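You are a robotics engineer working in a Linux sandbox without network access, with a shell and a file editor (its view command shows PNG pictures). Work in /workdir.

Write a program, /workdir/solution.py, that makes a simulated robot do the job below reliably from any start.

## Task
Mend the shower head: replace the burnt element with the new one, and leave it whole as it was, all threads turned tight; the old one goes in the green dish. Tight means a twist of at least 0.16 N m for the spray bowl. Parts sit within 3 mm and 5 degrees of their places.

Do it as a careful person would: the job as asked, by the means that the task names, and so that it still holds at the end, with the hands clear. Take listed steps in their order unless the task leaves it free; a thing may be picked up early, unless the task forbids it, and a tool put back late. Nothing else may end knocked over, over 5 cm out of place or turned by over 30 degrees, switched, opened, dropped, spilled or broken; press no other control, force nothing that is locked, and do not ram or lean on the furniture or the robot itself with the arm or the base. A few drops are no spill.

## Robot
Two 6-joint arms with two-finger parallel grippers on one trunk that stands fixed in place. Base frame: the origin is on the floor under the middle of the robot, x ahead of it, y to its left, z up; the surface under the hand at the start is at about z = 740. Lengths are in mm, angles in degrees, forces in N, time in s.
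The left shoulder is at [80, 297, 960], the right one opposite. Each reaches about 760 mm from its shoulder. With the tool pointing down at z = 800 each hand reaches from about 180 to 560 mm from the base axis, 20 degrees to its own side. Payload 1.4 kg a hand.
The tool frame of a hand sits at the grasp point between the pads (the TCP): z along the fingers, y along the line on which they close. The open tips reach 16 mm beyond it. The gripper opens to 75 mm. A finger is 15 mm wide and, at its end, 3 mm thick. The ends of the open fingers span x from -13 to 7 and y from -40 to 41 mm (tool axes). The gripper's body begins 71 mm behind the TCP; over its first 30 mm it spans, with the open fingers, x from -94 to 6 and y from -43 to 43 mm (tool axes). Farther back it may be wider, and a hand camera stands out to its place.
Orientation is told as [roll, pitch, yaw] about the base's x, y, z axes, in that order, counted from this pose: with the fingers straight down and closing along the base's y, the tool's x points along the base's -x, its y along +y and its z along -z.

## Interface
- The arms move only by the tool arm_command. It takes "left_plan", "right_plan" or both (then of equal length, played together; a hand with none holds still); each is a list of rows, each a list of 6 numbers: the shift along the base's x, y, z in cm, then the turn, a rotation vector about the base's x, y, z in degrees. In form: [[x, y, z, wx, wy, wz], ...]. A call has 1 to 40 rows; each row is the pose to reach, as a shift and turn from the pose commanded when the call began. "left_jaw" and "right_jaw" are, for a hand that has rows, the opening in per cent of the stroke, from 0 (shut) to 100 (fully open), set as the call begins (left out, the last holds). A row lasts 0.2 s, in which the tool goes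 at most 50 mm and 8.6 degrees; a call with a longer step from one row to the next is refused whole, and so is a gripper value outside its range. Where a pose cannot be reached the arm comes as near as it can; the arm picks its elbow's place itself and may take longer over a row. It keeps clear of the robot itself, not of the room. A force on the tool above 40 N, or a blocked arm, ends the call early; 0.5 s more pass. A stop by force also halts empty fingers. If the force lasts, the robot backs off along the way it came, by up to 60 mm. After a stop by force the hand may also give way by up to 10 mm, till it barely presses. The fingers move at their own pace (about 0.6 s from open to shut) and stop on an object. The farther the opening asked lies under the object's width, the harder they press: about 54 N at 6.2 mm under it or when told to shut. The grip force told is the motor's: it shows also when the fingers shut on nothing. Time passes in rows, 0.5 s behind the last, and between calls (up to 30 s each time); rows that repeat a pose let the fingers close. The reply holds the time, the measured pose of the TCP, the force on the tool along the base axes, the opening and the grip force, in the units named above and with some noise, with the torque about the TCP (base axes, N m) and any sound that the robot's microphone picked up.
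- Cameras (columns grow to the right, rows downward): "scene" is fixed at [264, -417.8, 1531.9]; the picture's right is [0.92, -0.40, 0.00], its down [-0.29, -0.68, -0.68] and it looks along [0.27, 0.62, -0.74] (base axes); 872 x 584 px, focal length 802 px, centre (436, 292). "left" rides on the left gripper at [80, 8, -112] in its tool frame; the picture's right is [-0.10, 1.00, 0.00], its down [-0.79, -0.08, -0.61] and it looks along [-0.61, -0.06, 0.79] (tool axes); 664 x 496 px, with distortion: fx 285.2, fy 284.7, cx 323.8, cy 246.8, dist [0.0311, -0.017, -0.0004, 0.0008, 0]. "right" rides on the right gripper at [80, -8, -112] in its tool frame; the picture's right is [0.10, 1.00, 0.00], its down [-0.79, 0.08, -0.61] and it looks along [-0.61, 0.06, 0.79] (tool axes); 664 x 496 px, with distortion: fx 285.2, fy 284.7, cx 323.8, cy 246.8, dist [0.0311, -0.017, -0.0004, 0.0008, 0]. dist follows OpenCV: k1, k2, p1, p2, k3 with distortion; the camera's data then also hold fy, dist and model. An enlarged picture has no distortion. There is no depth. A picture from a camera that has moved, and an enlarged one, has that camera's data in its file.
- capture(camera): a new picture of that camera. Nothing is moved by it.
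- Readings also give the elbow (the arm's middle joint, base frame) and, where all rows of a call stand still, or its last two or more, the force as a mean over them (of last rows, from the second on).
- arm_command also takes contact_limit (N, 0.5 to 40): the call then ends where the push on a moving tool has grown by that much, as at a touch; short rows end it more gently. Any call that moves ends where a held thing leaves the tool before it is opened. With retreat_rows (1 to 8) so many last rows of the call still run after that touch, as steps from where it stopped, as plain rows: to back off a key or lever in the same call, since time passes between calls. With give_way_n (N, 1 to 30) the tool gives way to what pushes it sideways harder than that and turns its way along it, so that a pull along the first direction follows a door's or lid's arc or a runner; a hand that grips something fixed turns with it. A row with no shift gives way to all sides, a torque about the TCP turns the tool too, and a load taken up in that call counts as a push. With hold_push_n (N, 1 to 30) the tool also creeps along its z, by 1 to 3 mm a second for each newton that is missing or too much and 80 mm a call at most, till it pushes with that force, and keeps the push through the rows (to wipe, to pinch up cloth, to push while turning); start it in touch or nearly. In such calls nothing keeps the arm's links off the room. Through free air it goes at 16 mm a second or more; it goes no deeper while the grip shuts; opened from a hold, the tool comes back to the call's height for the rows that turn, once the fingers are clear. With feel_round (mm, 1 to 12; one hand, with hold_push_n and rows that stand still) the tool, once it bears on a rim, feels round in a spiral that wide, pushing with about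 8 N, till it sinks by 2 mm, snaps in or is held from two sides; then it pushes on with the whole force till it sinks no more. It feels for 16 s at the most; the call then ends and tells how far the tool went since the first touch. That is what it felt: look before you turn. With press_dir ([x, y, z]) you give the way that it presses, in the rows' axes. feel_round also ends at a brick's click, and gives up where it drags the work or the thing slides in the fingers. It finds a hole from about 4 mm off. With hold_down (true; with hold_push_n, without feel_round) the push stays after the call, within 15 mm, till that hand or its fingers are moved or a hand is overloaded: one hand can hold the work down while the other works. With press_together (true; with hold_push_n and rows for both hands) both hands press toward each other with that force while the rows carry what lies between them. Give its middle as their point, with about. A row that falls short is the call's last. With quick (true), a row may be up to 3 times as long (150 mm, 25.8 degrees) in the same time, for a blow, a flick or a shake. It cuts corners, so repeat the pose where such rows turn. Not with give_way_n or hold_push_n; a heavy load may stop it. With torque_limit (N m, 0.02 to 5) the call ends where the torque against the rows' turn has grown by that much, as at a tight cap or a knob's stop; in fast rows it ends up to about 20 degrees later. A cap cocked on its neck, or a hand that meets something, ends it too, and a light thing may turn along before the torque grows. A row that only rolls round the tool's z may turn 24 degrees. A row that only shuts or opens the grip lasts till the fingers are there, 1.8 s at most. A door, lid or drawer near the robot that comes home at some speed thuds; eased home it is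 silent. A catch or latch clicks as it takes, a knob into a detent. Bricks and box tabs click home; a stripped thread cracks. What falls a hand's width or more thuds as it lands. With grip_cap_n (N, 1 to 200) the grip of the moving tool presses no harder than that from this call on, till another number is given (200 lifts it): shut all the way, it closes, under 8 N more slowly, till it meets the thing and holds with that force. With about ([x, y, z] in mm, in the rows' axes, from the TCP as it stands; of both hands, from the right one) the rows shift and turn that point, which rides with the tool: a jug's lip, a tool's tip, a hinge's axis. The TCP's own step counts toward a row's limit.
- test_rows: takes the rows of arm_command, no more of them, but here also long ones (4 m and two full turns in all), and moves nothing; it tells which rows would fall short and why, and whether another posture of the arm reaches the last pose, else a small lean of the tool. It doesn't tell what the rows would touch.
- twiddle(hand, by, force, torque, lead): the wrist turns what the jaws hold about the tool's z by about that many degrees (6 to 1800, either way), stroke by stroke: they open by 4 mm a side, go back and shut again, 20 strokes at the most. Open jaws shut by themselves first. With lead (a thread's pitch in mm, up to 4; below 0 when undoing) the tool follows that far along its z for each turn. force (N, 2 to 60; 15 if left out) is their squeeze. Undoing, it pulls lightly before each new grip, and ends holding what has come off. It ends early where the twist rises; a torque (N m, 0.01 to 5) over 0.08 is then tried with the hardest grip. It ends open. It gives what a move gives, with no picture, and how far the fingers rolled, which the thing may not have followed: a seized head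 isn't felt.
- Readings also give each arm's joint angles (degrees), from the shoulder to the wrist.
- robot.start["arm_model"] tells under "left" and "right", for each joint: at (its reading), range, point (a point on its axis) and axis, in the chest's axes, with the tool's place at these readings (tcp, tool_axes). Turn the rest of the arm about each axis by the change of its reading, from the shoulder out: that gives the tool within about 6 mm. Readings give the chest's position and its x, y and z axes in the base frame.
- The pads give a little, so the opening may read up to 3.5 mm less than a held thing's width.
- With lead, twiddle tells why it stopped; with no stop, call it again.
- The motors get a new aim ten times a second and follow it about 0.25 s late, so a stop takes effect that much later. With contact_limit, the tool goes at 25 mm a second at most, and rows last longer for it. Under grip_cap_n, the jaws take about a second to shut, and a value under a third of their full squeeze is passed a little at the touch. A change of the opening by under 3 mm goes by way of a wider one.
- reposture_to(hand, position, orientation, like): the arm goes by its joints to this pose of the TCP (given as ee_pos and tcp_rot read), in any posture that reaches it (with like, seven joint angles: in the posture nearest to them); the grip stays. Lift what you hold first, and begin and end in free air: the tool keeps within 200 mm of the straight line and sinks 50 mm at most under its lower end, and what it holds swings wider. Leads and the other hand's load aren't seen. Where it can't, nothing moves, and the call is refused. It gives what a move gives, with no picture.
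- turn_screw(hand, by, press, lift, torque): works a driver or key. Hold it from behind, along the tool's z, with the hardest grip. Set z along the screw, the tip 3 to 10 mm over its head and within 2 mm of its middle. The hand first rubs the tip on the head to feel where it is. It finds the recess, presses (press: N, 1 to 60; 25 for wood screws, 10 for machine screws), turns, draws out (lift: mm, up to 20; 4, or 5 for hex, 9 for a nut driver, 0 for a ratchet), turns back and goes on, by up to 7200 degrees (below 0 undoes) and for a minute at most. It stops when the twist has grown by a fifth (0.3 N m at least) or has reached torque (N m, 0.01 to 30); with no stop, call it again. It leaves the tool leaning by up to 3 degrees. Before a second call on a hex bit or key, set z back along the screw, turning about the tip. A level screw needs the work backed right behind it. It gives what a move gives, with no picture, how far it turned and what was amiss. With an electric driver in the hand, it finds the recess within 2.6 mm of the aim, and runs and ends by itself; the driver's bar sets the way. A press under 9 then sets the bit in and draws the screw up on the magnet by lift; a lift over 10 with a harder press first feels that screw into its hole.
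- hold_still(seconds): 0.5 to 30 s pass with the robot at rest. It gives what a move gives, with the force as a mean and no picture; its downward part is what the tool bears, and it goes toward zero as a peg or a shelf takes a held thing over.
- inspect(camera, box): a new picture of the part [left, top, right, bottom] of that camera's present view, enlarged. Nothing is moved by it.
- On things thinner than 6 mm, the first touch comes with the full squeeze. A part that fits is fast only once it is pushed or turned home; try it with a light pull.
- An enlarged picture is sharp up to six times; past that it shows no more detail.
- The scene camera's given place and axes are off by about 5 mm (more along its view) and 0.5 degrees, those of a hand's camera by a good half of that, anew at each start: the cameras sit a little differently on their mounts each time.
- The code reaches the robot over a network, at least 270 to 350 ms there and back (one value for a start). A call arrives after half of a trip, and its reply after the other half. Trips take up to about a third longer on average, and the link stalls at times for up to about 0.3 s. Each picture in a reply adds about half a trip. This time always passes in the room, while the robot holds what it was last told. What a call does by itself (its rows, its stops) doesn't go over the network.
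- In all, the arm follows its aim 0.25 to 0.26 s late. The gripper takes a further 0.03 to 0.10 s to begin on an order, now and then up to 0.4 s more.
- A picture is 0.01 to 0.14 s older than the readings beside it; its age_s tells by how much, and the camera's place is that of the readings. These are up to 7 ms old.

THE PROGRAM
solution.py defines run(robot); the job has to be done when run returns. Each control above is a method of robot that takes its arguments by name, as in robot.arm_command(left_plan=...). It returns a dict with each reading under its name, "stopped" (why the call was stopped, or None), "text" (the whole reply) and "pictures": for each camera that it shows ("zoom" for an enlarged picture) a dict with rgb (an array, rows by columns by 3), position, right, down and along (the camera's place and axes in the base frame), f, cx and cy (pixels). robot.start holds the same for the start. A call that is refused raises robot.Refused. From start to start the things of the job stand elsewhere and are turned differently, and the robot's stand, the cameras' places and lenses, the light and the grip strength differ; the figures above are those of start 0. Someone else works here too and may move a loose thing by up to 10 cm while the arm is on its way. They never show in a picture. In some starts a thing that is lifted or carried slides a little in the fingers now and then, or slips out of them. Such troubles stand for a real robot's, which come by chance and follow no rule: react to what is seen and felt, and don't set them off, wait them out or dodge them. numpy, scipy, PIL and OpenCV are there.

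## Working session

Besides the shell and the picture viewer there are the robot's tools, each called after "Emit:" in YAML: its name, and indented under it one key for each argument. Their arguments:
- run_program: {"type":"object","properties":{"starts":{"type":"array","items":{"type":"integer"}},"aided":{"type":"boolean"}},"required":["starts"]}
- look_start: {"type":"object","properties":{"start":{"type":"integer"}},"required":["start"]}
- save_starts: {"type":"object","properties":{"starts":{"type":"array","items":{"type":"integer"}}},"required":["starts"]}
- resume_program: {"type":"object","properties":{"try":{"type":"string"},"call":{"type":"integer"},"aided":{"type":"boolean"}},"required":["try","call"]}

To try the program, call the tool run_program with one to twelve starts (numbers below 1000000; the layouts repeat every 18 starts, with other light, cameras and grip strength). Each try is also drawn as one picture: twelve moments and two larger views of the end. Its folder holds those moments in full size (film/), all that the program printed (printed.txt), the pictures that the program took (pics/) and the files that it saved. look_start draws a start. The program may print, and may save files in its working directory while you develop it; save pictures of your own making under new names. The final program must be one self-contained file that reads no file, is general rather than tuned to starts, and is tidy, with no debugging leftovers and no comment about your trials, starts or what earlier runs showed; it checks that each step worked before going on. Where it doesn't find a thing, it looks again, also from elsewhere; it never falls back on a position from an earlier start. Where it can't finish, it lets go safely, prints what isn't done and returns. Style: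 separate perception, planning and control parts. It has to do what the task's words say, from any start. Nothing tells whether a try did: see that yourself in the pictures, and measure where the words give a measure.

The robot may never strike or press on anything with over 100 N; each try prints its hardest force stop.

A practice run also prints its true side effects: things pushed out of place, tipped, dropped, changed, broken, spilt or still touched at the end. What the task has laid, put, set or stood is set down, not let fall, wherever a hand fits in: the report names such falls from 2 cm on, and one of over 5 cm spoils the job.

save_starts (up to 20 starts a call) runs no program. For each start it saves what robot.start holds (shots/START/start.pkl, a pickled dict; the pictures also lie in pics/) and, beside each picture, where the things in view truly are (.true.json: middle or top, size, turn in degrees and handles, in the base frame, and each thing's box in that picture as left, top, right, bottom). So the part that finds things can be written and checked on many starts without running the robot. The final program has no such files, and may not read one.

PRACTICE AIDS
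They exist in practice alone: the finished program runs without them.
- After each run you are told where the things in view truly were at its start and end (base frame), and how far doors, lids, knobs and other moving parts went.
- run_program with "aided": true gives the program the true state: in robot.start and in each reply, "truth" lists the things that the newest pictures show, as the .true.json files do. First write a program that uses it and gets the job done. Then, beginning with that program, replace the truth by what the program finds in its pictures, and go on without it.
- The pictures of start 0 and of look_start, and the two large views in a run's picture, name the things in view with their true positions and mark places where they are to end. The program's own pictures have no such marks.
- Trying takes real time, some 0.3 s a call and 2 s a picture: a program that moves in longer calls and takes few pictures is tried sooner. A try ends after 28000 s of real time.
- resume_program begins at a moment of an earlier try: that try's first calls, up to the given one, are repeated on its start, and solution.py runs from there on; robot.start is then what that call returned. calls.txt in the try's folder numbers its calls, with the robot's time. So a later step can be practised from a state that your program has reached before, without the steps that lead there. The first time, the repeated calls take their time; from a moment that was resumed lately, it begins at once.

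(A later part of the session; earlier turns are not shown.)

```bash
cd /workdir; cat src/g_bench.py
```

```text
# ======================================================================================
# Handling: finding, taking and putting down parts
# ======================================================================================

Grasp = namedtuple("Grasp", "yaw lean hold", defaults=(None, None))
LOW_LEAN = 54.0                        # from which the hand's camera sees under what is held


class Part:
    """A part: its shape and colour, how it is held, and where it was last seen."""

    def __init__(self, name, shape, colour=None, hold=0.0, width=0.0, lean=30.0, force=40.0):
        self.name, self.shape, self.colour = name, shape, colour
        self.hold, self.width, self.lean, self.force = hold, width, lean, force
        self.place, self.missing = None, False

    @property
    def middle(self):
        return self.place.at(Z * self.shape.height / 2)

    @property
    def opening(self):
        return min(self.width + (16 if self.place.lying else 24), FULL_OPENING)

    def lose(self, last_place):
        self.place, self.missing = last_place, True

    def tool(self, grasp, lift=0.0):
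        """The tool pose of a grasp, whose yaw and lean count as if the part were first stood upright.

        For a lying part the yaw counts from the heading of its top.
        """
        point = self.place.at(Z * (grasp.hold or self.hold))
        pose = grasp_pose(point, grasp.yaw + self.place.lying * heading(self.place.axis), grasp.lean or self.lean)
        if self.place.tilt > 8:
            pose = pose.turned(swing(Z, self.place.axis), point)
            lift += 2 + 12 * abs(pose.R[2, 1])
        return pose.shifted(Z * lift)

    def grasps(self, side, any_way):
        """The grasps to choose from; unless `any_way`, those with which it can be held upright."""
        if not self.place.lying:
            return [Grasp(yaw, lean) for yaw in yaws_around(side, self.place.p) for lean in np.arange(self.lean, 61, 6)]
        if not any_way:
            return [Grasp(yaw, LOW_LEAN) for yaw in (0, -10, 10, -20, 20)]
        return [Grasp(yaw, lean + slant, hold) for yaw, lean in ((0, 90), (180, -90))
                for slant in (-15, 0, 15, 30, 45) for hold in (self.hold, self.shape.height / 2)]


class Bench:
    """Both hands and what they know of the work board."""

    def __init__(self, robot):
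        self.rig = Rig(robot)
        self.hands = self.left, self.right = Hand(self.rig, "left"), Hand(self.rig, "right")
        self.scene = SceneCamera(self.rig)
        self.housing = Part("housing", HOUSING)
        self.bowl = Part("spray bowl", BOWL, is_blue, hold=69.5, width=33, lean=32)
        self.chamber = Part("chamber", CHAMBER, is_dull, hold=38, width=53, force=30)
        self.burnt = Part("burnt element", ELEMENT, is_dull, hold=38, width=31, force=45)
        self.new = Part("new element", ELEMENT, is_red, hold=38, width=31, lean=LOW_LEAN, force=45)
        self.parts = [self.bowl, self.chamber, self.burnt, self.new]
        self.dish = None
        self.clutter = []

    # ---- what is where

    def unheld(self):
        return [part for part in self.parts if part.place and part not in (self.left.load, self.right.load)]

    def obstacles(self, *without):
        housing = self.housing.place
        if housing is None:
            return Obstacles([(*WORK_AREA.mean(0), BOARD_TOP + 115, 600)])
        posts = [(*housing.p[:2], BOARD_TOP + RIM, 53)] + [(*point[:2], BOARD_TOP + 12, 25) for point in self.clutter]
        posts += [(*housing.at([x, y, 0])[:2], BOARD_TOP + 33, radius) for x, y, radius in CRADLE]
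        if self.dish and self.dish not in without:
            posts += [(*self.dish.at([x, y, 0])[:2], BOARD_TOP + 22, 34) for x in (-28, 28) for y in (-28, 28)]
        for part in self.unheld():
            if part not in without:
                droop = part.shape.radius * np.hypot(*part.place.axis[:2])
                posts += [(*(part.place.at(Z * h) + Z * droop), part.shape.radius) for h in (0, part.shape.height)]
        return Obstacles(posts, housing)

    def from_housing(self, point):
        return np.linalg.norm(flat(point - self.housing.place.p))

    def at_housing(self, part):
        return self.from_housing(part.middle) < 45

    def board_spots(self, xs, ys):
        """Points of the board, given from the housing."""
        return [flat(self.housing.place.at([x, y, 0])) + Z * BOARD_TOP for x in xs for y in ys]

    def note_head(self, housing):
        """Notes the place of the closed shower head and of what is in it."""
        self.housing.place = housing
        self.chamber.place, self.burnt.place = housing.shifted(Z * FLOOR), housing.shifted(Z * ELEMENT_SEAT)

    def adopt(self, housing):
        """Notes where the left hand finds the head, and moves along what was seen from afar."""
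        offset = flat(housing.p - self.housing.place.p)
        self.scene.offset += offset
        self.dish, self.new.place = self.dish.shifted(offset), self.new.place.shifted(offset)
        self.clutter = [point + offset for point in self.clutter]
        self.note_head(housing)

    # ---- searching

    def rest(self, hand):
        outward = 1 if hand is self.left else -1
        goal = Pose([165, 500 * outward, 960], attitude(60 * outward, 5))
        hand.tilt = np.eye(3)
        if hand.load is None and np.linalg.norm(hand.pose.p - goal.p) > 30:
            hand.travel(goal, self.obstacles(), FULL_OPENING)

    def views(self):
        """Cameras to search with, from one place after another."""
        for hand in self.hands:
            self.rest(hand)
        yield self.scene
        for hand, y in ((self.left, 340), (self.left, 130), (self.right, -90), (self.right, 60)):
            if hand.load is None:
                target = np.array([500.0, y, BOARD_TOP])
                yaw = bearing(hand.side, target)
                hand.travel(Pose(target + turn(Z * yaw) @ [-110, 0, 170], attitude(yaw, 5)), self.obstacles())
                yield hand
                self.rest(hand)
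        yield self.scene

    def find_shower_head(self):
        for camera in self.views():
            wide = camera.look()
            for knob in patches(wide, is_blue, BOARD_TOP + 102, 120)[:3]:
                guess = Pose([*knob[:2], BOARD_TOP + BOWL_SEAT])
                view = camera.look(guess.at(Z * 20), 125)
                fit = locate(view, BOWL, guess, 45)
                handle = find_handle(view, fit.pose) if fit.share > 0.4 else None
                if handle is not None:
                    self.bowl.place = Pose(at_height(view, fit.pose, BOWL, guess.p[2] + BOWL.height / 2).p)
                    self.note_head(Pose(self.bowl.place.p - Z * BOWL_SEAT, turn(Z * handle)))
                    low, high = BOARD_SPAN + [[30, 30], [-30, -30]]
                    wood = ((point, self.housing.place.local(point)[:2])
                            for point in patches(wide, is_wood, BOARD_TOP + 8, 400))
                    self.clutter = [point for point, at in wood
                                    if np.all((at > low) & (at < high)) and np.linalg.norm(at) > 125]
                    return
        raise Trouble("the shower head isn't to be seen")

    def see_dish(self, camera):
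        """Looks for the dish: near its last place if it has one, then anywhere."""
        view = camera.look()
        for near in ([self.dish.p] if self.dish else []) + patches(view, is_green, BOARD_TOP + 16, 1500)[:2]:
            fit = find_dish(view, near, 130)
            if fit.share > 0.45:
                self.dish = fit.pose
                return True
        return False

    def camera_on_dish(self):
        for camera in self.views():
            if self.see_dish(camera):
                return camera
        raise Trouble("the green dish isn't to be seen")

    def hunt(self, part):
        """Searches the whole board for a part, standing or lying."""
        spots = self.board_spots(range(-180, 181, 60), range(-360, 361, 60))
        for camera in self.views():
            for spot in likely_spots(camera.look(), part.shape, part.colour, spots)[:4]:
                view = camera.look(spot + Z * part.shape.height / 2, part.shape.height + 25)
                fit = fit_resting(view, part.shape, part.colour, spot)
                if fit.share < 0.55:
                    continue
                height = BOARD_TOP + (part.shape.radius if fit.pose.lying else part.shape.height / 2)
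                part.place = at_height(view, fit.pose, part.shape, height + BOWL_SEAT)
                if not self.at_housing(part):
                    part.place = at_height(view, fit.pose, part.shape, height)
                part.missing = False
                return
        raise Trouble(f"the {part.name} isn't to be seen")

    def find(self, part):
        if part.missing or part.place is None:
            self.hunt(part)
        return part

    # ---- looking closely

    def close_look(self, hand, part, guess, reach, sway):
        """Fits a part's shape in an enlarged picture of the place where it should be."""
        view = hand.look(guess.at(Z * part.shape.height * 0.55), 1.3 * max(part.shape.radius, 26) + reach)
        fit = locate(view, part.shape, hand.held if hand.load is part else guess, reach, sway=sway)
        return fit_nozzles(view, fit.pose) if part is self.bowl else fit

    def sight(self, hand, part, reach=8.0):
        """Looks at a part near its last place and notes where it is."""
        fit = self.close_look(hand, part, part.place, reach, (20.0, 5.0, 0.01))
        if fit.share < 0.45:
            part.missing = True
            raise Lost(f"the {part.name} isn't where it was")
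        part.place = hand.level(fit.pose)[0] if fit.pose.tilt < 8 else fit.pose

    def check_grip(self, hand):
        """Looks at the held part and notes how it sits in the fingers; tells whether it could be seen."""
        best = Fit(None)
        for reach in (8.0, 24.0):
            if best.share < 0.62:
                fit = self.close_look(hand, hand.load, hand.held, reach, (10.0, 10.0, 0.01))
                best = max(best, Fit(hand.pose.inverse() @ fit.pose, fit.share), key=lambda fit: fit.share)
        if best.share > 0.4:
            hand.grip = best.pose
        return best.share > 0.4

    # ---- taking

    def best_grasp(self, hand, part, limit=None, any_way=False):
        """The easiest grasp and its merit; `limit` caps the merit of a tool pose."""
        inside = [other for other in self.unheld() if np.linalg.norm(flat(other.middle - part.middle)) < 25]
        body, obstacles = Body(part.opening), self.obstacles(part, *inside)
        plans = []
        for grasp in part.grasps(hand.side, any_way):
            tool = part.tool(grasp)
            merit = min(ease(hand.side, [tool, tool.shifted(Z * 50)], body, obstacles), limit(tool) if limit else 99)
            awkward = (abs(tool_yaw(hand.side, tool) - bearing(hand.side, tool.p)) / 200 + 10 * abs(tool.R[2, 1])
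                       + angle_between(tool.axis, -Z) / 40)
            plans.append((merit - awkward, grasp, merit))
        return max(plans, key=lambda plan: plan[0])[1:]

    def home_in(self, hand, part, grasp, lift=0.0, within=1.5, opening=None):
        """Brings the open fingers to a part, or over it, by sight."""
        for attempt in range(5):
            goal = part.tool(grasp, lift)
            if attempt and np.linalg.norm(goal.p - hand.pose.p) < within + 0.2 * attempt:
                return
            hand.hop(goal, opening=opening)
            if hand.reading("wrist_force")[2] > 12:
                hand.shift(Z * 20)
            self.sight(hand, part)

    def reach_for(self, hand, part, grasp):
        """Comes from afar to just over a part."""
        hand.travel(part.tool(grasp, 45), self.obstacles(), FULL_OPENING)
        self.sight(hand, part, 48)
        self.home_in(hand, part, grasp, 22, 3.0, part.opening)

    def come_to(self, hand, part, limit=None, any_way=False):
        """Brings the open fingers round a part; one that lies badly for this is first moved aside."""
        grasp, merit = self.best_grasp(hand, self.find(part), limit, any_way)
        if merit < 0 and (part.place.lying or not self.at_housing(part)):
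            merits = {other: self.best_grasp(other, part, any_way=True)[1] for other in self.hands}
            mover = hand if merits[hand] > 0 else max(merits, key=merits.get)
            if merits[mover] > merit + 2:
                self.move_aside(mover, part, hand)
                grasp, _ = self.best_grasp(hand, part, limit, any_way)
        self.reach_for(hand, part, grasp)
        self.home_in(hand, part, grasp)

    def take(self, hand, part):
        hand.close(part.force)
        if abs(hand.width - part.width) > 5:
            self.let_go(hand, part)
            part.lose(part.place)
            raise Lost(f"the fingers missed the {part.name}")
        hand.load, hand.grip = part, hand.pose.inverse() @ part.place

    def stand_up(self, hand):
        """Lifts a part that was taken lying and turns it upright."""
        if hand.held.lying:
            obstacles = self.obstacles()
            goal = hand.holding(hand.standing_on(hand.held.p + Z * 25, bearing(hand.side, hand.held.p)))
            hand.travel(goal.shifted(Z * max(obstacles.lift(hand.body.pegs(goal), HEADROOM), 0)), obstacles)

    def fetch(self, hand, part, limit=None):
        """Takes a part, wherever it is, and holds it upright."""
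        if hand.load is not part:
            self.come_to(hand, part, limit)
            self.take(hand, part)
        self.stand_up(hand)

    # ---- putting down

    def let_go(self, hand, part, lift=30.0):
        hand.open(part.opening)
        hand.shift(Z * lift, STEADY)

    def parking_place(self, hand, taker):
        """Where to stand the hand's load, out of the way of the work and in reach of `taker`."""
        part, obstacles = hand.load, self.obstacles()

        def merit(spot):
            tools = {side: grasp_pose(spot + Z * part.hold, bearing(side, spot), part.lean)
                     for side in (hand.side, taker.side)}
            away = self.from_housing(spot)
            return (min(obstacles.clearance(load_pegs(part.shape, Pose(spot))) - 55, 0)
                    + min(away - part.shape.radius - 192, 0) - away / 20
                    + min(35, *(joint_margin(side, tool) for side, tool in tools.items()))
                    + min(obstacles.clearance(hand.body.pegs(tools[hand.side])), 30))
        spot = max(self.board_spots(range(-40, 161, 20), range(-280, 281, 20)), key=merit)
        return hand.standing_on(spot, bearing(hand.side, spot))

    def laying_place(self, hand, taker):
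        """Where to lay the hand's load so that `taker` can take it and stand it up."""
        part, obstacles = hand.load, self.obstacles()
        body, trial = Body(part.width + 16), copy.copy(part)

        def merit(place):
            trial.place = place
            taking = ease(taker.side, [trial.tool(Grasp(0, LOW_LEAN), lift) for lift in (0, 50)], body, obstacles)
            laying = ease(hand.side, [hand.holding(place).shifted(Z * lift) for lift in (0, 40)], body, obstacles)
            return min(taking, laying) - np.linalg.norm(place.p - hand.held.p) / 120
        spots = [spot for spot in self.board_spots(range(-70, 141, 30), range(-300, 301, 30))
                 if obstacles.clearance(np.array([[*spot, part.shape.height / 2]])) > 20]
        return max((hand.lying_on(spot, yaw) for spot in spots for yaw in yaws_around(hand.side, spot)[::3]), key=merit)

    def put_down(self, hand, place):
        """Sets the held part down at a pose and lets go."""
        part = hand.load
        hand.travel(hand.holding(place).shifted(Z * HEADROOM), self.obstacles())
        if self.check_grip(hand):
            hand.follow([hand.holding(place).shifted(Z * 12)], pace=GENTLE)
        hand.press(2, 3.6)
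        part.place = hand.held
        self.let_go(hand, part)
        self.sight(hand, part, 12)

    def put_aside(self, hand, taker):
        self.put_down(hand, (self.laying_place if hand.held.lying else self.parking_place)(hand, taker))
        if hand is not taker:
            self.rest(hand)

    def move_aside(self, mover, part, taker):
        """Takes a part in whatever way is easiest and puts it where `taker` gets at it."""
        if mover is not taker:
            self.rest(taker)
        grasp, _ = self.best_grasp(mover, part, any_way=True)
        self.reach_for(mover, part, grasp)
        self.home_in(mover, part, grasp)
        self.take(mover, part)
        self.put_aside(mover, taker)
```

```bash
cd /workdir; sed -n 1,270p src/h_job.py
```

```text
# ======================================================================================
# The job
# ======================================================================================

STROKE = 120.0                                       # what the hand turns the bowl by at a time
FULL_THREAD = 360 * THREAD_LENGTH / THREAD_PITCH
SNUG = 0.5                                           # N m as read, the joints' friction included
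PULL = 28.0                                          # what draws an element clear of the socket
TRIES = 8


class Job(Bench):
    """The steps of the repair. Each can be begun again from wherever it went wrong."""

    def __init__(self, robot):
        super().__init__(robot)
        self.watched = None              # the housing as the right camera sees it
        self.undone = 0.0                # how far the bowl is turned from tight
        self.bowl_spin = self.chamber_spin = None
        self.latched = True              # whether the socket's catch holds an element

    def prepare(self):
        self.find_shower_head()
        self.camera_on_dish()
        self.hunt(self.new)
        for hand in self.hands:
            self.rest(hand)
            hand.calibrate()

    # ---- the right camera's view of the thread

    def watch(self):
        """Brings the right camera to where it sees the side of the housing, and finds it there."""
        hand, place = self.right, self.housing.place
        yaw = bearing(hand.side, place.p) + 20
        hand.travel(Pose(place.p + turn(Z * yaw) @ [-220, 0, 246], attitude(yaw, 36)), self.obstacles(), opening=0)
        top, height = (BOWL, self.thread_height()) if self.at_housing(self.bowl) else (CHAMBER, FLOOR)
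        for reach in (100, 10):
            fit = locate(hand.look(place.at(Z * 45), 75 + reach), HOUSING_SIDE.topped(top, height), place, reach)
            place, = hand.level(fit.pose)
        if fit.share < 0.35:
            raise Trouble("the right camera can't make out the housing")
        self.watched = place

    def thread_height(self):
        return BOWL_SEAT + THREAD_PITCH * min(self.undone, FULL_THREAD) / 360

    def see_joint(self, height, reach=8.0):
        """The bowl's pose in the housing, where it is expected at a height, by the right camera."""
        view = self.right.look(self.watched.at(Z * (height + 60) / 2), (height + 60) / 2 + 25 + reach)
        outline = locate(view, BOWL, Pose(self.watched.p + Z * height), reach)
        bowl = max(outline, fit_nozzles(view, outline.pose), key=lambda fit: fit.share + 0.4 * (fit is not outline))
        if bowl.share < 0.3:
            raise Trouble("the right camera can't make out the spray bowl")
        housing = locate(view, HOUSING_SIDE, self.watched, reach, [(BOWL, bowl.pose)], sway=(1.5, 0.3, 0.01))
        return housing.pose.inverse() @ bowl.pose

    def bowl_height(self, expected, reach=8.0):
        """How high the bowl sits on the housing. Both share an axis, which settles their distance."""
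        seen = self.see_joint(expected, reach).p
        sight = self.watched.local((self.right.pose @ self.right.eye).p)
        return seen[2] - sight[2] * (seen[:2] @ sight[:2]) / (sight[:2] @ sight[:2])

    # ---- turning the bowl

    def stroke_yaws(self):
        """The yaws, from first to last in the undoing sense, over which the hand turns the bowl."""
        yaws = yaws_around("left", self.housing.place.p)
        knob = self.housing.place.at(Z * (BOWL_SEAT + self.bowl.hold + 10))
        margins = np.array([joint_margin("left", grasp_pose(knob, yaw, self.bowl.lean)) for yaw in yaws])
        count = int(STROKE / 5) + 1
        first = int(np.argmax([margins[k:k + count].min() for k in range(len(yaws) - count + 1)]))
        return np.linspace(yaws[first], yaws[first] + STROKE, 5)

    def swing_to(self, yaw):
        """Lets go of the knob and swings the hand round it, lifted clear."""
        hand, lift = self.left, 10
        if hand.load:
            self.bowl.place, lift = hand.held, 26
            hand.open(self.bowl.opening)
        lifted = hand.pose.shifted(Z * lift)
        arc = [lifted.turned(turn(Z * a), lifted.at(PAD)) for a in np.linspace(0, yaw - hand.yaw, 20)]
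        hand.hop(self.bowl.tool(Grasp(yaw), 18), [lifted], arc, pace=(8.0, BRISK[1]))
        self.sight(hand, self.bowl, 10)

    def rehearse(self, yaws):
        """Swings the open hand round the knob; returns the commands that keep it truly centred."""
        hand, way = self.left, []
        self.home_in(hand, self.bowl, Grasp(yaws[0]), 14, 3.0)
        aim = hand.pose
        for k, yaw in enumerate(yaws):
            if k:
                arc = [aim.turned(turn(Z * a), aim.at(PAD)) for a in np.linspace(0, yaw - yaws[k - 1], 7)]
                hand.follow(arc, origin=aim)
                aim = arc[-1]
                self.sight(hand, self.bowl, 10)
            wanted = self.bowl.tool(Grasp(yaw), 14)
            way.append(Pose(aim.p + wanted.p - hand.pose.p, wanted.R @ hand.pose.R.T @ aim.R))
        return way

    def grip_knob(self, yaw):
        self.swing_to(yaw)
        self.home_in(self.left, self.bowl, Grasp(yaw), within=2.0)
        self.take(self.left, self.bowl)

    def strokes(self, sense):
        """Turns the bowl stroke by stroke (sense 1 undoes); tells after each whether it met resistance."""
        hand, yaws = self.left, self.stroke_yaws()[::sense]
        if hand.load or abs(hand.yaw - yaws[0]) > 10:
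            self.swing_to(yaws[0])
        way = self.rehearse(yaws)
        for _ in range(int(2 * FULL_THREAD / STROKE)):
            self.grip_knob(yaws[0])
            before, limit = hand.yaw, 0.25 if sense < 0 else 0.45 if self.undone > STROKE / 2 else 2.0
            stop = hand.turn_along(way, sense * THREAD_PITCH * STROKE / 360, torque_limit=limit)
            self.undone += hand.yaw - before
            yield stop is not None

    def comes_off(self):
        """Lifts the held bowl a little; if the housing comes along, sets it down again."""
        self.left.shift(Z * 20)
        if self.bowl_height(BOWL_SEAT + THREAD_LENGTH + 10, 14) > BOWL_SEAT + THREAD_LENGTH + 4:
            self.undone = FULL_THREAD
            return True
        self.left.shift(-Z * 20)
        return False

    def unscrew(self):
        hand, bowl = self.left, self.bowl
        self.watch()
        if self.undone >= FULL_THREAD:
            self.fetch(hand, bowl)
            if self.comes_off():
                return
        else:
            self.reach_for(hand, bowl, Grasp(self.stroke_yaws()[0]))
        if self.bowl_spin is None:
            self.bowl_spin = bowl.place.yaw + FULL_THREAD
            self.adopt(Pose(bowl.place.p - Z * BOWL_SEAT, self.housing.place.R))
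        for resisted in self.strokes(1):
            if self.undone > FULL_THREAD - resisted * STROKE and self.comes_off():
                return
        raise Trouble("the spray bowl doesn't come off")

    # ---- taking apart

    def park(self, part, lift):
        """Stands a part aside, lifted clear of what is in the housing, unless it already is aside."""
        hand = self.left
        if hand.load is part or self.from_housing(self.find(part).middle) < part.shape.radius + 130:
            self.fetch(hand, part)
            if self.from_housing(hand.held.p) < 45:
                hand.shift(Z * lift)
            self.put_aside(hand, hand)

    def remove_bowl(self):
        if self.left.load is None and self.at_housing(self.find(self.bowl)):
            self.unscrew()
        self.park(self.bowl, 42)
        self.rest(self.right)

    def remove_chamber(self):
        if self.chamber_spin is None:
            self.chamber_spin = self.chamber.place.yaw
        self.park(self.chamber, 66)

    def see_in_housing(self, hand, part, reach=5.0):
        """Looks at a part and at the housing under it; returns the part's pose in the housing."""
        if hand.load is part:
            if not self.check_grip(hand):
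                raise Trouble(f"the {part.name} can't be made out in the fingers")
            part.place = hand.held
        else:
            self.sight(hand, part)
        if part is self.bowl:
            seen = self.see_joint(self.housing.place.local(part.place.p)[2], reach + 5)
            axes = self.housing.place.R
            self.housing.place = Pose(part.place.p - axes @ seen.p, axes)
            return seen
        view = hand.look(self.housing.place.at(Z * SOCKET_TOP), 50 + reach)
        others = [(part.shape, part.place)]
        if part is self.chamber:
            others.append((ELEMENT, self.housing.place.shifted(Z * ELEMENT_SEAT)))
        fit = locate(view, HOUSING, self.housing.place, reach, others)
        if fit.share < 0.4:
            raise Trouble("the housing can't be made out")
        self.housing.place, part.place = hand.level(fit.pose, part.place)
        return self.housing.place.inverse() @ part.place

    def brace_yaw(self, hand):
        return bearing(hand.side, self.housing.place.p) + (12 if hand is self.right else -12)

    def brace(self, hand):
        """Holds the housing down with the shut fingers laid on its rim."""
        yaw, housing = self.brace_yaw(hand), copy.copy(self.housing)
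        axes = attitude(yaw, 50, 90 if hand is self.right else -90)

        def over_rim(lift):
            tip = housing.place.at(Z * (RIM + lift)) - 38 * turn(Z * yaw) @ X
            return Pose(tip - axes @ Z * FINGERTIP, axes)
        hand.travel(over_rim(60), self.obstacles(), opening=0)
        for lift, reach in ((22, 55), (6, 8)):
            self.sight(hand, housing, reach)
            hand.hop(over_rim(lift), pace=STEADY)
        hand.press(10, 3.0, hold_down=True)

    def catch_holds(self):
        """Whether the socket holds an element: its catch snaps as it takes and pops as it lets go."""
        for sound in re.findall("snap|pop", self.rig.listen()):
            self.latched = sound == "snap"
        return self.latched

    def housing_follows(self, hand):
        """Looks whether the housing has come up with the lifted element; if so, sets it down again."""
        self.housing.place = Pose(hand.held.p - Z * (ELEMENT_SEAT + PULL / 2), self.housing.place.R)
        self.latched = self.see_in_housing(hand, hand.load, PULL).p[2] < SOCKET_TOP + 2
        if self.latched:
            hand.shift(-Z * PULL)
            self.housing.place = Pose(hand.held.p - Z * ELEMENT_SEAT, self.housing.place.R)
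        return self.latched

    def pulling_hands(self):
        """The hand that pulls the burnt element, the one that braces, and what keeps them apart."""
        plans = []
        for hand, helper, sense in ((self.left, self.right, -1), (self.right, self.left, 1)):
            def apart(tool, hand=hand, helper=helper, sense=sense):
                return sense * (tool_yaw(hand.side, tool) - self.brace_yaw(helper)) - 74
            grasp, merit = self.best_grasp(hand, self.burnt, apart)
            grip = self.burnt.tool(grasp).inverse() @ self.burnt.place
            plans.append((min(merit, self.into_dish(hand, grip)[0] - 2), hand, helper, apart))
        return max(plans, key=lambda plan: plan[0])[1:]

    def pull_burnt(self):
        hand, helper, apart = self.pulling_hands()
        self.rest(hand)
        self.brace(helper)
        self.fetch(hand, self.burnt, apart)
        hand.shift(Z * PULL)
        if self.catch_holds() and self.housing_follows(hand):
            raise Trouble("the burnt element doesn't come out")
        hand.shift(Z * 10)
        helper.shift(Z * 45, STEADY)
        self.rest(helper)

    def into_dish(self, hand, grip):
        """The merit and the tool pose of the best way to set the burnt element into the dish.

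        It can't stand on its pins, so it goes in slanting, with room to lie down across the
        middle; where the dish juts out over the board's edge, it goes on the board's side.
        """
        at = self.housing.place.local(self.dish.p)[:2]
        inward = np.clip(np.clip(at, BOARD_SPAN[0] + 30, BOARD_SPAN[1] - 30) - at, -12, 12)
        middle = self.dish.p + self.housing.place.R @ [*inward, 0]
        body, obstacles, plans = Body(self.burnt.opening), self.obstacles(self.burnt, self.dish), []
        for yaw, lean, roll in itertools.product((-20, 0, 20), range(12, 55, 6), (-40, -20, 0, 20, 40)):
            tool = Pose(R=attitude(bearing(hand.side, middle) + yaw, lean, roll))
            place = tool @ grip
            foot = middle - 0.8 * min(place.tilt, 28) * unit(flat(place.axis))
            tool = tool.shifted(foot - place.p + Z * (place.p[2] - load_pegs(ELEMENT, place)[:, 2].min()))
            merit = ease(hand.side, [tool.shifted(Z * lift) for lift in (0, 45)], body, obstacles)
            neat = (min(place.tilt, 30) / 8 - max(np.linalg.norm(foot - self.dish.p) - 26, 0)
                    - (abs(yaw) + abs(roll)) / 40)
            plans.append((merit > 0, merit + neat, merit, tool))
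        return max(plans, key=lambda plan: plan[:2])[2:]

    def lay_in_dish(self, hand):
        for _ in range(4):
            aimed, (merit, tool) = self.dish, self.into_dish(hand, hand.grip)
```

```bash
cd /workdir; sed -n 270,530p src/h_job.py
```

```text
            aimed, (merit, tool) = self.dish, self.into_dish(hand, hand.grip)
            if merit < 0:
                self.put_aside(hand, self.left if hand is self.right else self.right)
                raise Trouble("the dish is out of this hand's reach")
            hand.travel(tool.shifted(Z * (18 + HEADROOM)), self.obstacles())
            if not self.see_dish(hand):
                hand.shift(Z * 50 - 70 * unit(flat(hand.pose.axis)), STEADY)
                if not (self.see_dish(hand) or self.see_dish(self.scene)):
                    raise Trouble("the green dish isn't to be seen")
            elif np.linalg.norm(self.dish.p - aimed.p) < 25:
                hand.follow([tool.shifted(self.dish.p - aimed.p + Z * 24)], pace=GENTLE)
                hand.press(2, 3.6)
                self.burnt.place = hand.held
                self.let_go(hand, self.burnt, 50)
                return
        raise Trouble("the hand doesn't get over the dish")

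    def burnt_in_dish(self):
        """Looks into the dish; if the burnt element isn't there, looks where else it is."""
        if dish_filled(self.camera_on_dish().look(self.dish.p, 90), self.dish):
            self.burnt.place, self.burnt.missing = Pose(self.dish.p), False
            return True
        self.hunt(self.burnt)
        return np.abs(self.dish.local(self.burnt.middle)[:2]).max() < 45

    def discard_burnt(self):
        burnt = self.burnt
        if self.catch_holds():
            self.pull_burnt()
        elif burnt in self.unheld():
            if self.burnt_in_dish():
                return
            grip = grasp_pose(Z * burnt.hold, 0, burnt.lean).inverse()
            hand = self.left if self.into_dish(self.left, grip)[0] > 3 else self.right
            self.come_to(hand, burnt, any_way=True)
            self.take(hand, burnt)
        self.lay_in_dish(self.left if self.left.load else self.right)
        if not self.burnt_in_dish():
            raise Trouble("the burnt element isn't in the dish")

    # ---- putting together

    def carry_over(self, hand, top, yaw):
        """Carries the held part, upright, to over the housing, whose contents end at `top`."""
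        place = hand.standing_on(self.housing.place.at(Z * (top + HEADROOM)), yaw)
        hand.travel(hand.holding(place), self.obstacles())

    def line_up(self, hand, height, within, spin=None, reach=5.0):
        """Brings the held part over the housing's middle by sight, upright and with a given spin."""
        for attempt in range(8):
            seen = self.see_in_housing(hand, hand.load, 5.0 if attempt else reach)
            twist = 0.0 if spin is None else wrap(spin - seen.yaw)
            slack = 1 + 0.15 * attempt
            foot = self.housing.place.at(Z * height)
            if abs(twist) > 2.5 * slack or seen.tilt > 2.0 * slack:
                hand.hop(hand.holding(hand.standing_on(foot, hand.yaw + twist)))
            elif np.hypot(*seen.p[:2]) > within * slack or abs(seen.p[2] - height) > 2.5 * slack:
                hand.hop(hand.pose.shifted(foot - hand.held.p))
            else:
                return

    def plugging(self, hand, grip):
        """The merit and the spin of the easier way to plug in the element, held with a grip."""
        obstacles, body = self.obstacles(self.new), Body(self.new.opening)
        return max((ease(hand.side, [self.housing.place @ Pose(Z * h, turn(Z * spin)) @ grip.inverse()
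                                     for h in (ELEMENT_SEAT, 65)], body, obstacles), spin) for spin in (0, 180))

    def see_pins(self, hand):
        """Notes how the new element's pins are turned; tells whether they could be seen."""
        new = self.new
        pins = fit_pins(hand.look(new.place.at(Z * PIN_LENGTH), 25), hand.held if hand.load else new.place)
        if pins.share > 0.4:
            new.place, hand.grip = pins.pose, hand.pose.inverse() @ pins.pose
        return pins.share > 0.4

    def take_new(self, hand):
        """Takes the new element so that the wrist can turn its pins to the socket's holes."""
        new = self.new
        self.come_to(hand, new)

        def pluggable(tool):
            return self.plugging(hand, tool.inverse() @ new.place)[0]
        if self.see_pins(hand) and pluggable(hand.pose) < 7:
            grasp, merit = self.best_grasp(hand, new, pluggable)
            if merit > pluggable(hand.pose) + 1:
                hand.shift(Z * 22)
                self.home_in(hand, new, grasp, 22, 3.0)
                self.home_in(hand, new, grasp)
        self.take(hand, new)

    def clicks_in(self, hand):
        """Lines the new element's pins up with the holes and presses it home; lifts it off if it misses."""
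        self.line_up(hand, SOCKET_TOP + 4, 0.9, self.plugging(hand, hand.grip)[1])
        for force in (4, 7):
            hand.press(force, 2.0)
            if self.catch_holds():
                return True
        hand.shift(Z * PULL)
        return self.housing_follows(hand)

    def insert_new(self):
        hand, new = self.left, self.new
        if self.catch_holds():
            return
        if hand.load is None:
            self.take_new(hand)
        self.stand_up(hand)
        spin = self.plugging(hand, hand.grip)[1]
        self.carry_over(hand, RIM, hand.yaw + wrap(self.housing.place.yaw + spin - hand.held.yaw))
        self.line_up(hand, 60, 4.0, reach=30)
        if not self.see_pins(hand):
            raise Trouble("the new element's pins can't be made out")
        self.housing.place = fit_holes(hand.look(self.housing.place.at(Z * SOCKET_TOP), 28), self.housing.place)
        if not any(self.clicks_in(hand) for _ in range(3)):
            raise Trouble("the new element doesn't click in")
        new.place, new.missing = hand.held, False
        self.let_go(hand, new)
        if not (self.seated(hand, new, ELEMENT_SEAT) and self.catch_holds()):
            raise Trouble("the new element doesn't sit right")

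    def seated(self, hand, part, height):
        seen = self.see_in_housing(hand, part, 8)
        return np.linalg.norm(seen.p - Z * height) < 3 and seen.tilt < 4

    def check_catch(self):
        if not self.catch_holds():
            self.new.missing = True
            raise Trouble("the new element has come out of its socket")

    def refit_chamber(self):
        hand, chamber = self.left, self.chamber
        if not self.catch_holds():
            self.park(chamber, 66)
            self.insert_new()
        self.fetch(hand, chamber)
        ahead = bearing(hand.side, self.housing.place.p)
        yaw = hand.yaw + wrap(self.chamber_spin - hand.held.yaw)
        self.carry_over(hand, ELEMENT_SEAT + ELEMENT.height, yaw if abs(yaw - ahead) < 60 else ahead)
        self.check_catch()
        self.line_up(hand, 92, 3.0, reach=25)
        self.line_up(hand, SOCKET_TOP + 4, 0.9)
        hand.press(3, 2.0)
        self.check_catch()
        if self.see_in_housing(hand, chamber).p[2] > FLOOR + 2.5:
            hand.shift(Z * 60)
            raise Trouble("the chamber doesn't go down over the socket")
        self.let_go(hand, chamber)
        if not self.seated(hand, chamber, FLOOR):
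            raise Trouble("the chamber doesn't sit right")

    def seat_bowl(self):
        """Sets the bowl on the thread, turned as it was when it came off, and gives it a first turn."""
        hand, bowl = self.left, self.bowl
        middle = self.stroke_yaws()[2]
        self.watch()
        wanted = middle - wrap(self.bowl_spin - bowl.place.yaw)
        self.fetch(hand, bowl, lambda tool: 12 - min(abs(wrap(tool_yaw(hand.side, tool) - wanted)), 30) / 8)
        yaw = middle + wrap(hand.yaw + self.bowl_spin - hand.held.yaw - middle, NOZZLE_PERIOD)
        self.carry_over(hand, FLOOR + CHAMBER.height, yaw)
        self.line_up(hand, 98, 8.0, reach=20)
        hand.hop(hand.holding(hand.standing_on(self.housing.place.at(Z * 58), yaw)))
        self.line_up(hand, 51, 1.0)
        hand.press(3, 2.0)
        if self.see_in_housing(hand, bowl).p[2] > self.thread_height() + 2.5:
            raise Trouble("the spray bowl doesn't go down onto the thread")
        before, axis = hand.yaw, hand.held.p
        arc = (hand.pose.turned(turn(-Z * angle), axis) for angle in np.arange(0, STROKE + 1, 5))
        hand.follow(list(itertools.takewhile(lambda pose: joint_margin(hand.side, pose) > 15, arc)))
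        self.undone += hand.yaw - before

    def snug(self):
        """Twists the bowl on in small steps till it is well tight."""
        hand, yaws = self.left, self.stroke_yaws()
        if hand.yaw < yaws[1]:
            self.grip_knob(yaws[2])
        for _ in range(9):
            before = hand.yaw
            hand.follow([hand.pose.turned(turn(-Z * 2.5), hand.pose.at(PAD))], pace=GENTLE)
            self.undone += hand.yaw - before
            if hand.reading("torque")[2] > SNUG:
                return True
        return False

    def refit_bowl(self):
        hand, bowl = self.left, self.bowl
        if hand.load is None and self.at_housing(self.find(bowl)) and self.undone < FULL_THREAD - STROKE:
            self.watch()
            self.reach_for(hand, bowl, Grasp(self.stroke_yaws()[-1]))
        else:
            if hand.load or self.at_housing(bowl):
                self.undone = FULL_THREAD
                self.remove_bowl()
            self.seat_bowl()
        for resisted in self.strokes(-1):
            if resisted or self.undone < FULL_THREAD / 2:
                height = self.bowl_height(self.thread_height())
                if height > max(self.thread_height() + 3, BOWL_SEAT + THREAD_LENGTH - 1.5):
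                    self.undone = FULL_THREAD
                    raise Trouble("the thread hasn't taken")
                if resisted and height < BOWL_SEAT + 1.5 and self.snug():
                    break
        else:
            raise Trouble("the spray bowl doesn't get tight")
        bowl.place = hand.held
        self.let_go(hand, bowl, 45)

    # ---- running the steps

    def free_hands(self):
        """After a mishap: lets go of what the housing holds fast and takes the empty hands away."""
        for hand in self.hands:
            part = hand.load
            if part is None:
                if hand.pose.p[2] < BOARD_TOP + 140:
                    hand.shift(Z * 45, STEADY)
            elif self.from_housing(hand.held.p) < 45 and self.housing.place.local(hand.held.p)[2] < RIM + 3:
                if part is self.bowl or (part.shape is ELEMENT and self.catch_holds()):
                    part.place = hand.held
                    self.let_go(hand, part)
        for hand in self.hands[::-1]:
            self.rest(hand)

    def attempt(self, step):
        for number in range(TRIES):
            try:
                if number:
                    self.free_hands()
                step()
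                return True
            except Trouble as trouble:
                print(f"Trouble: {trouble}")
        return False

    def withdraw(self):
        """Puts down whatever is still held and takes both hands away."""
        for hand in self.hands:
            if hand.load:
                self.put_aside(hand, hand)
            self.rest(hand)

    def work(self):
        steps = [(self.prepare, "finding the parts"),
                 (self.remove_bowl, "taking off the spray bowl"),
                 (self.remove_chamber, "taking out the chamber"),
                 (self.discard_burnt, "putting the burnt element in the dish"),
                 (self.insert_new, "plugging in the new element"),
                 (self.refit_chamber, "putting back the chamber"),
                 (self.refit_bowl, "screwing the spray bowl on tight")]
        left_over = [words for _, words in itertools.dropwhile(lambda step: self.attempt(step[0]), steps)]
        if left_over:
            self.attempt(self.free_hands)
        if not self.attempt(self.withdraw):
            left_over.append("taking the hands away")
        print(f"Not done: {', '.join(left_over)}." if left_over else "The shower head is mended.")


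def run(robot):
    Job(robot).work()
```

```bash
cd /workdir; ls runs/034_start42 | head -30; cat dev/seg.sh; cat dev/trace.py; cat dev/holetest.py; cat dev/pv.py
```

```text
calls.txt
film
film.png
fit004_001_BOWL.jpg
fit007_002_resting.jpg
fit008_003_shape.jpg
fit009_004_shape.jpg
fit012_005_shape.jpg
fit013_006_shape.jpg
fit015_007_BOWL.jpg
fit017_008_BOWL.jpg
fit019_009_BOWL.jpg
fit021_010_BOWL.jpg
fit023_011_BOWL.jpg
fit025_012_BOWL.jpg
fit027_013_BOWL.jpg
fit029_014_BOWL.jpg
fit031_015_BOWL.jpg
fit036_016_BOWL.jpg
fit038_017_BOWL.jpg
fit043_018_BOWL.jpg
fit045_019_BOWL.jpg
fit050_020_BOWL.jpg
fit052_021_BOWL.jpg
fit057_022_BOWL.jpg
fit059_023_BOWL.jpg
fit064_024_BOWL.jpg
fit066_025_BOWL.jpg
fit071_026_BOWL.jpg
fit073_027_BOWL.jpg
#!/bin/bash
# seg.sh run from to [width]
awk -v a=$2 -v b=$3 '/^\[[0-9]+\]/{n=substr($1,2)+0} n>=a&&n<=b' /workdir/runs/$1/log.txt | sed "s/np.float64//g; s/'camera': //; s/'box': //; s/array//g" | grep -v "^\[[0-9]*\] inspect.*NOTHING" | cut -c1-${4:-230}


# ---------------- development only ----------------
import pickle as _pk, base64 as _b64, time as _tm
from PIL import Image as _Im
np.set_printoptions(precision=1,suppress=True,linewidth=200)
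class Tracer:
    def __init__(s,robot):
        s._r=robot; s.start=robot.start; s.Refused=robot.Refused; s.n=0; s.truth={}; s.job=None; s.t=0
    def __getattr__(s,name):
        def f(**kw):
            r=getattr(s._r,name)(**kw); s.n+=1; _T[0]=s
            t=r.get('truth')
            if t is not None: s.truth={o['name']:o for o in (t['things'] if isinstance(t,dict) else t)}
            if 'time' in r and name not in('capture','inspect'):
                s.t=r['time']
                h=kw.get('hand') or ('left' if 'left_plan' in kw or 'right_plan' not in kw else 'right')
                plan=kw.get(h+'_plan'); o={k:v for k,v in kw.items() if not k.endswith('_plan')}
                ex=[l for l in r['text'].split('\n') if not l.startswith(("left joints","right joints",'left_','right_','time','chest'))]
                print(f"[{s.n}] t={r['time']} {name[:4]} {h} {len(plan) if plan else ''} {np.array(plan[-1])*[10,10,10,1,1,1] if plan else ''} {o or ''} -> p={r[h+'_ee_pos']} r={r[h+'_tcp_rot']} F={r[h+'_wrist_force']} Tz={r[h+'_torque'][2]} w={r[h+'_width']} g={r[h+'_grasp_force']} {ex or ''}")
            else: print(f"[{s.n}] {name} {kw}")
            return r
        return f
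_T=[None]; _cnt=[0]
def tr(*names):
    T=_T[0].truth
    if T: print('      TRUE',[(n,T[n]['centre'],T[n]['yaw'],T[n]['tilt']) for n in T if 'centre' in T[n] and any(k in n for k in names)])
def _name(shape):
    return next((k for k,v in globals().items() if v is shape and k.isupper()),'shape')
def _draw(view,shape,pose,others,tag):
    im=view.rgb.copy()
    p,px,n,sg=visible_edges(view,shape,pose,others)
    if len(p):
        o,c=nearest_edges(view,px,n,sg,2.5)
        for u,oo,cc in zip(px,o,c): cv2.circle(im,tuple(np.round(u*16).astype(int).tolist()),12,(0,255,0) if abs(oo)<1.2 and cc>.05 else (255,0,255),-1,cv2.LINE_AA,4)
    _cnt[0]+=1
    _Im.fromarray(im).save(f'fit{_T[0].n:03d}_{_cnt[0]:03d}_{tag}.jpg',quality=85)
_locate=locate
def locate(view,shape,guess,reach,others=(),**kw):
    f=_locate(view,shape,guess,reach,others,**kw)
    print(f"      fit {_name(shape)} p={f.pose.p} d={f.pose.p-guess.p} tilt={f.pose.axis*57.3} yaw={f.pose.yaw:.1f} share={f.share:.2f} n={f.count:.0f}")
    if DRAW: _draw(view,shape,f.pose,others,_name(shape))
    return f
_noz=fit_nozzles
def fit_nozzles(view,pose):
    f=_noz(view,pose)
    print(f"      dots p={f.pose.p} tilt={f.pose.axis[:2]*57.3} yaw={f.pose.yaw:.1f} share={f.share:.2f} n={f.count:.0f}")
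    return f
_pins=fit_pins
def fit_pins(view,pose):
    f=_pins(view,pose)
    print(f"      pins yaw={f.pose.yaw:.1f} share={f.share:.2f} n={f.count:.0f}")
    return f
_holes=fit_holes
def fit_holes(view,pose):
    f=_holes(view,pose)
    print(f"      holes yaw={f.yaw:.1f} from {pose.yaw:.1f}")
    return f
_log=open('log.txt','w',buffering=1) if 'R0' not in globals() and 'OFFLINE' not in globals() else None
_print=print
def print(*a):
    t=' '.join(map(str,a))
    if _log: _log.write(t+'\n')
    if not _log or t.startswith(('Trouble','Not done','The shower','GAVE')): _print(f"{_T[0].n if _T[0] else ''} {t}")
DRAW=True
_SH={k:v for k,v in globals().items() if isinstance(v,Shape)}
def _enc(o,job):
    if isinstance(o,Pose): return ('P',o.p.tolist(),o.R.tolist())
    if isinstance(o,np.ndarray): return ('A',o.tolist())
    if isinstance(o,Part): return ('part',(job.parts+[job.housing]).index(o))
    if isinstance(o,(list,tuple)): return ('L',[_enc(x,job) for x in o])
    if isinstance(o,(bool,str,type(None))): return ('V',o)
    if isinstance(o,(int,float,np.number)): return ('V',float(o))
    return None
def _dec(e,job):
    return {'P':lambda:Pose(e[1],e[2]),'A':lambda:np.array(e[1]),'part':lambda:(job.parts+[job.housing])[e[1]],'L':lambda:[_dec(x,job) for x in e[1]],'V':lambda:e[1]}[e[0]]()
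def checkpoint(job,tag):
    job.rig.call('hold_still',seconds=0.5)
    st={'job':{k:_enc(v,job) for k,v in vars(job).items() if k not in('parts','bowl','chamber','burnt','new','housing','hands') and _enc(v,job)},
        'places':[_enc(p.place,job) for p in job.parts+[job.housing]],
        'hands':{h.side:{k:_enc(v,job) for k,v in vars(h).items() if _enc(v,job)} for h in (job.left,job.right)},
        'wide':{k:(v.f,v.centre.tolist(),v.size.tolist(),_enc(v.camera,job)) for k,v in job.rig.wide.items()},'n':job.rig.robot.n,'tag':tag}
    open(f'state_{tag}.txt','w').write(repr(st)); print(f'=== checkpoint {tag} at call {job.rig.robot.n}')
def restore(robot,st):
    job=Job.__new__(Job); R=Tracer(robot); R.n=st['n']; _T[0]=R
    def rig_init(s,robot):
        s.robot=robot; s.readings=dict(robot.start); s.wide={}; s.sounds=''
        for k,(f,c,sz,cam) in st['wide'].items():
            v=View.__new__(View); v.f,v.centre,v.size,v.camera=f,np.array(c),np.array(sz),_dec(cam,None); s.wide[k]=v
    Rig.__init__=rig_init; job.__init__(R)
    for k,e in st['job'].items(): setattr(job,k,_dec(e,job))
    for p,e in zip(job.parts+[job.housing],st['places']): p.place=_dec(e,job)
    for h in (job.left,job.right):
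        for k,e in st['hands'][h.side].items(): setattr(h,k,_dec(e,job))
    return job
exec(open('/workdir/dev/pv.py').read())
import re
def calls(run):
    L=open(f'/workdir/runs/{run}/printed.txt').read().split('\n')
    pics=[p for p in sorted(glob.glob(f'/workdir/runs/{run}/pics/*.png')) if '/000_' not in p]
    ns=[int(re.match(r'\[(\d+)\]',l)[1]) for l in L if re.match(r'\[\d+\] (inspect|capture)',l)]
    assert len(ns)==len(pics),(len(ns),len(pics))
    return L,dict(zip(ns,pics))
if __name__=='__main__':
  ims=[]
  for run in sorted(os.listdir('runs')):
    if not run.startswith(('032','031')): continue
    try: L,P=calls(run)
    except AssertionError as e: print(run,e); continue
    for i,l in enumerate(L):
        if l.strip().startswith('holes'):
            n=int(re.match(r'\[(\d+)\]',L[i-1])[1]); v=View(loadpic(P[n]))
            tr=[x for x in L[i:i+12] if 'TRUE' in x][0]
            p=np.array([float(x) for x in re.search(r'p=\[([^\]]*)\]',l)[1].split()]); y0=float(re.search(r'from (\S+)',l)[1]); y1=float(re.search(r'yaw=(\S+)',l)[1])
            # raw camera frame differs from the program's: search widely
            best=None
            for dy in (0,):
                f=locate(v,HOUSING,Pose(p,turn(Z*y0)),20,sway=(20,8,0.01))
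            r=[fit_holes(v,f.pose@Pose(R=turn(Z*a))) for a in (-8,0,8)]
            print(run,n,'old',y0,y1,'share',round(f.share,2),'new',[round(x.yaw,1) for x in r],re.search(r"'shower housing', \[[^\]]*\], (\S+),",tr)[1])
            im=v.rgb.copy()
            for s in (-1,1):
                for a in np.arange(0,360,20):
                    u=v.project(r[1].at(np.array([0,s*PIN_OFFSET,SOCKET_TOP])+turn(Z*a)@X*HOLE_RADIUS)); cv2.circle(im,tuple(np.round(u*16).astype(int).tolist()),14,(0,255,0),-1,cv2.LINE_AA,4)
            ims.append(im)
  sheet(ims,cols=3,w=600)
import json, pickle, glob, time, sys, os
from PIL import Image
for _f in ('a_geometry','b_models','b_parts','c_view','d_find'): exec(open(f'/workdir/src/{_f}.py').read())
np.set_printoptions(precision=2,suppress=True,linewidth=170)
def loadpic(f):
    c=json.load(open(f.replace('.png','.json')))
    for k in ('position','right','down','along','dist'):
        if k in c: c[k]=np.array(c[k],float)
    c['rgb']=np.array(Image.open(f).convert('RGB'))
    return c
def overlay(view,items,others=(),im=None):
    im=view.rgb.copy() if im is None else im
    for shape,pose in items:
        p,px,n,sg=visible_edges(view,shape,pose,others)
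        if not len(p): continue
        o,c=nearest_edges(view,px,n,sg,2.5)
        for u,oo,cc in zip(px,o,c):
            cv2.circle(im,tuple(np.round(u*16).astype(int).tolist()),14,(0,255,0) if abs(oo)<1.2 and cc>.05 else (255,0,255),-1,cv2.LINE_AA,4)
    return im
def sheet(ims,out='/workdir/pics/m.png',cols=3,w=600):
    ims=[cv2.resize(i,(w,int(i.shape[0]*w/i.shape[1])),interpolation=cv2.INTER_AREA) for i in ims]
    h=max(i.shape[0] for i in ims); rows=(len(ims)+cols-1)//cols
    W=np.zeros((rows*h,cols*w,3),np.uint8)
    for k,i in enumerate(ims): W[(k//cols)*h:(k//cols)*h+i.shape[0],(k%cols)*w:(k%cols+1)*w]=i
    Image.fromarray(W).save(out)
def tool_of(r,h='left'):
    return Pose(r[h+'_ee_pos'],Rotation.from_euler('xyz',r[h+'_tcp_rot'],degrees=True).as_matrix()@FINGERS_DOWN)
def shot(k): return pickle.load(open(f'/workdir/shots/{k}/start.pkl','rb'))
def logof(run):
    return {e[0]:e for e in pickle.load(open(f'/workdir/runs/{run}/log.pkl','rb'))}
```

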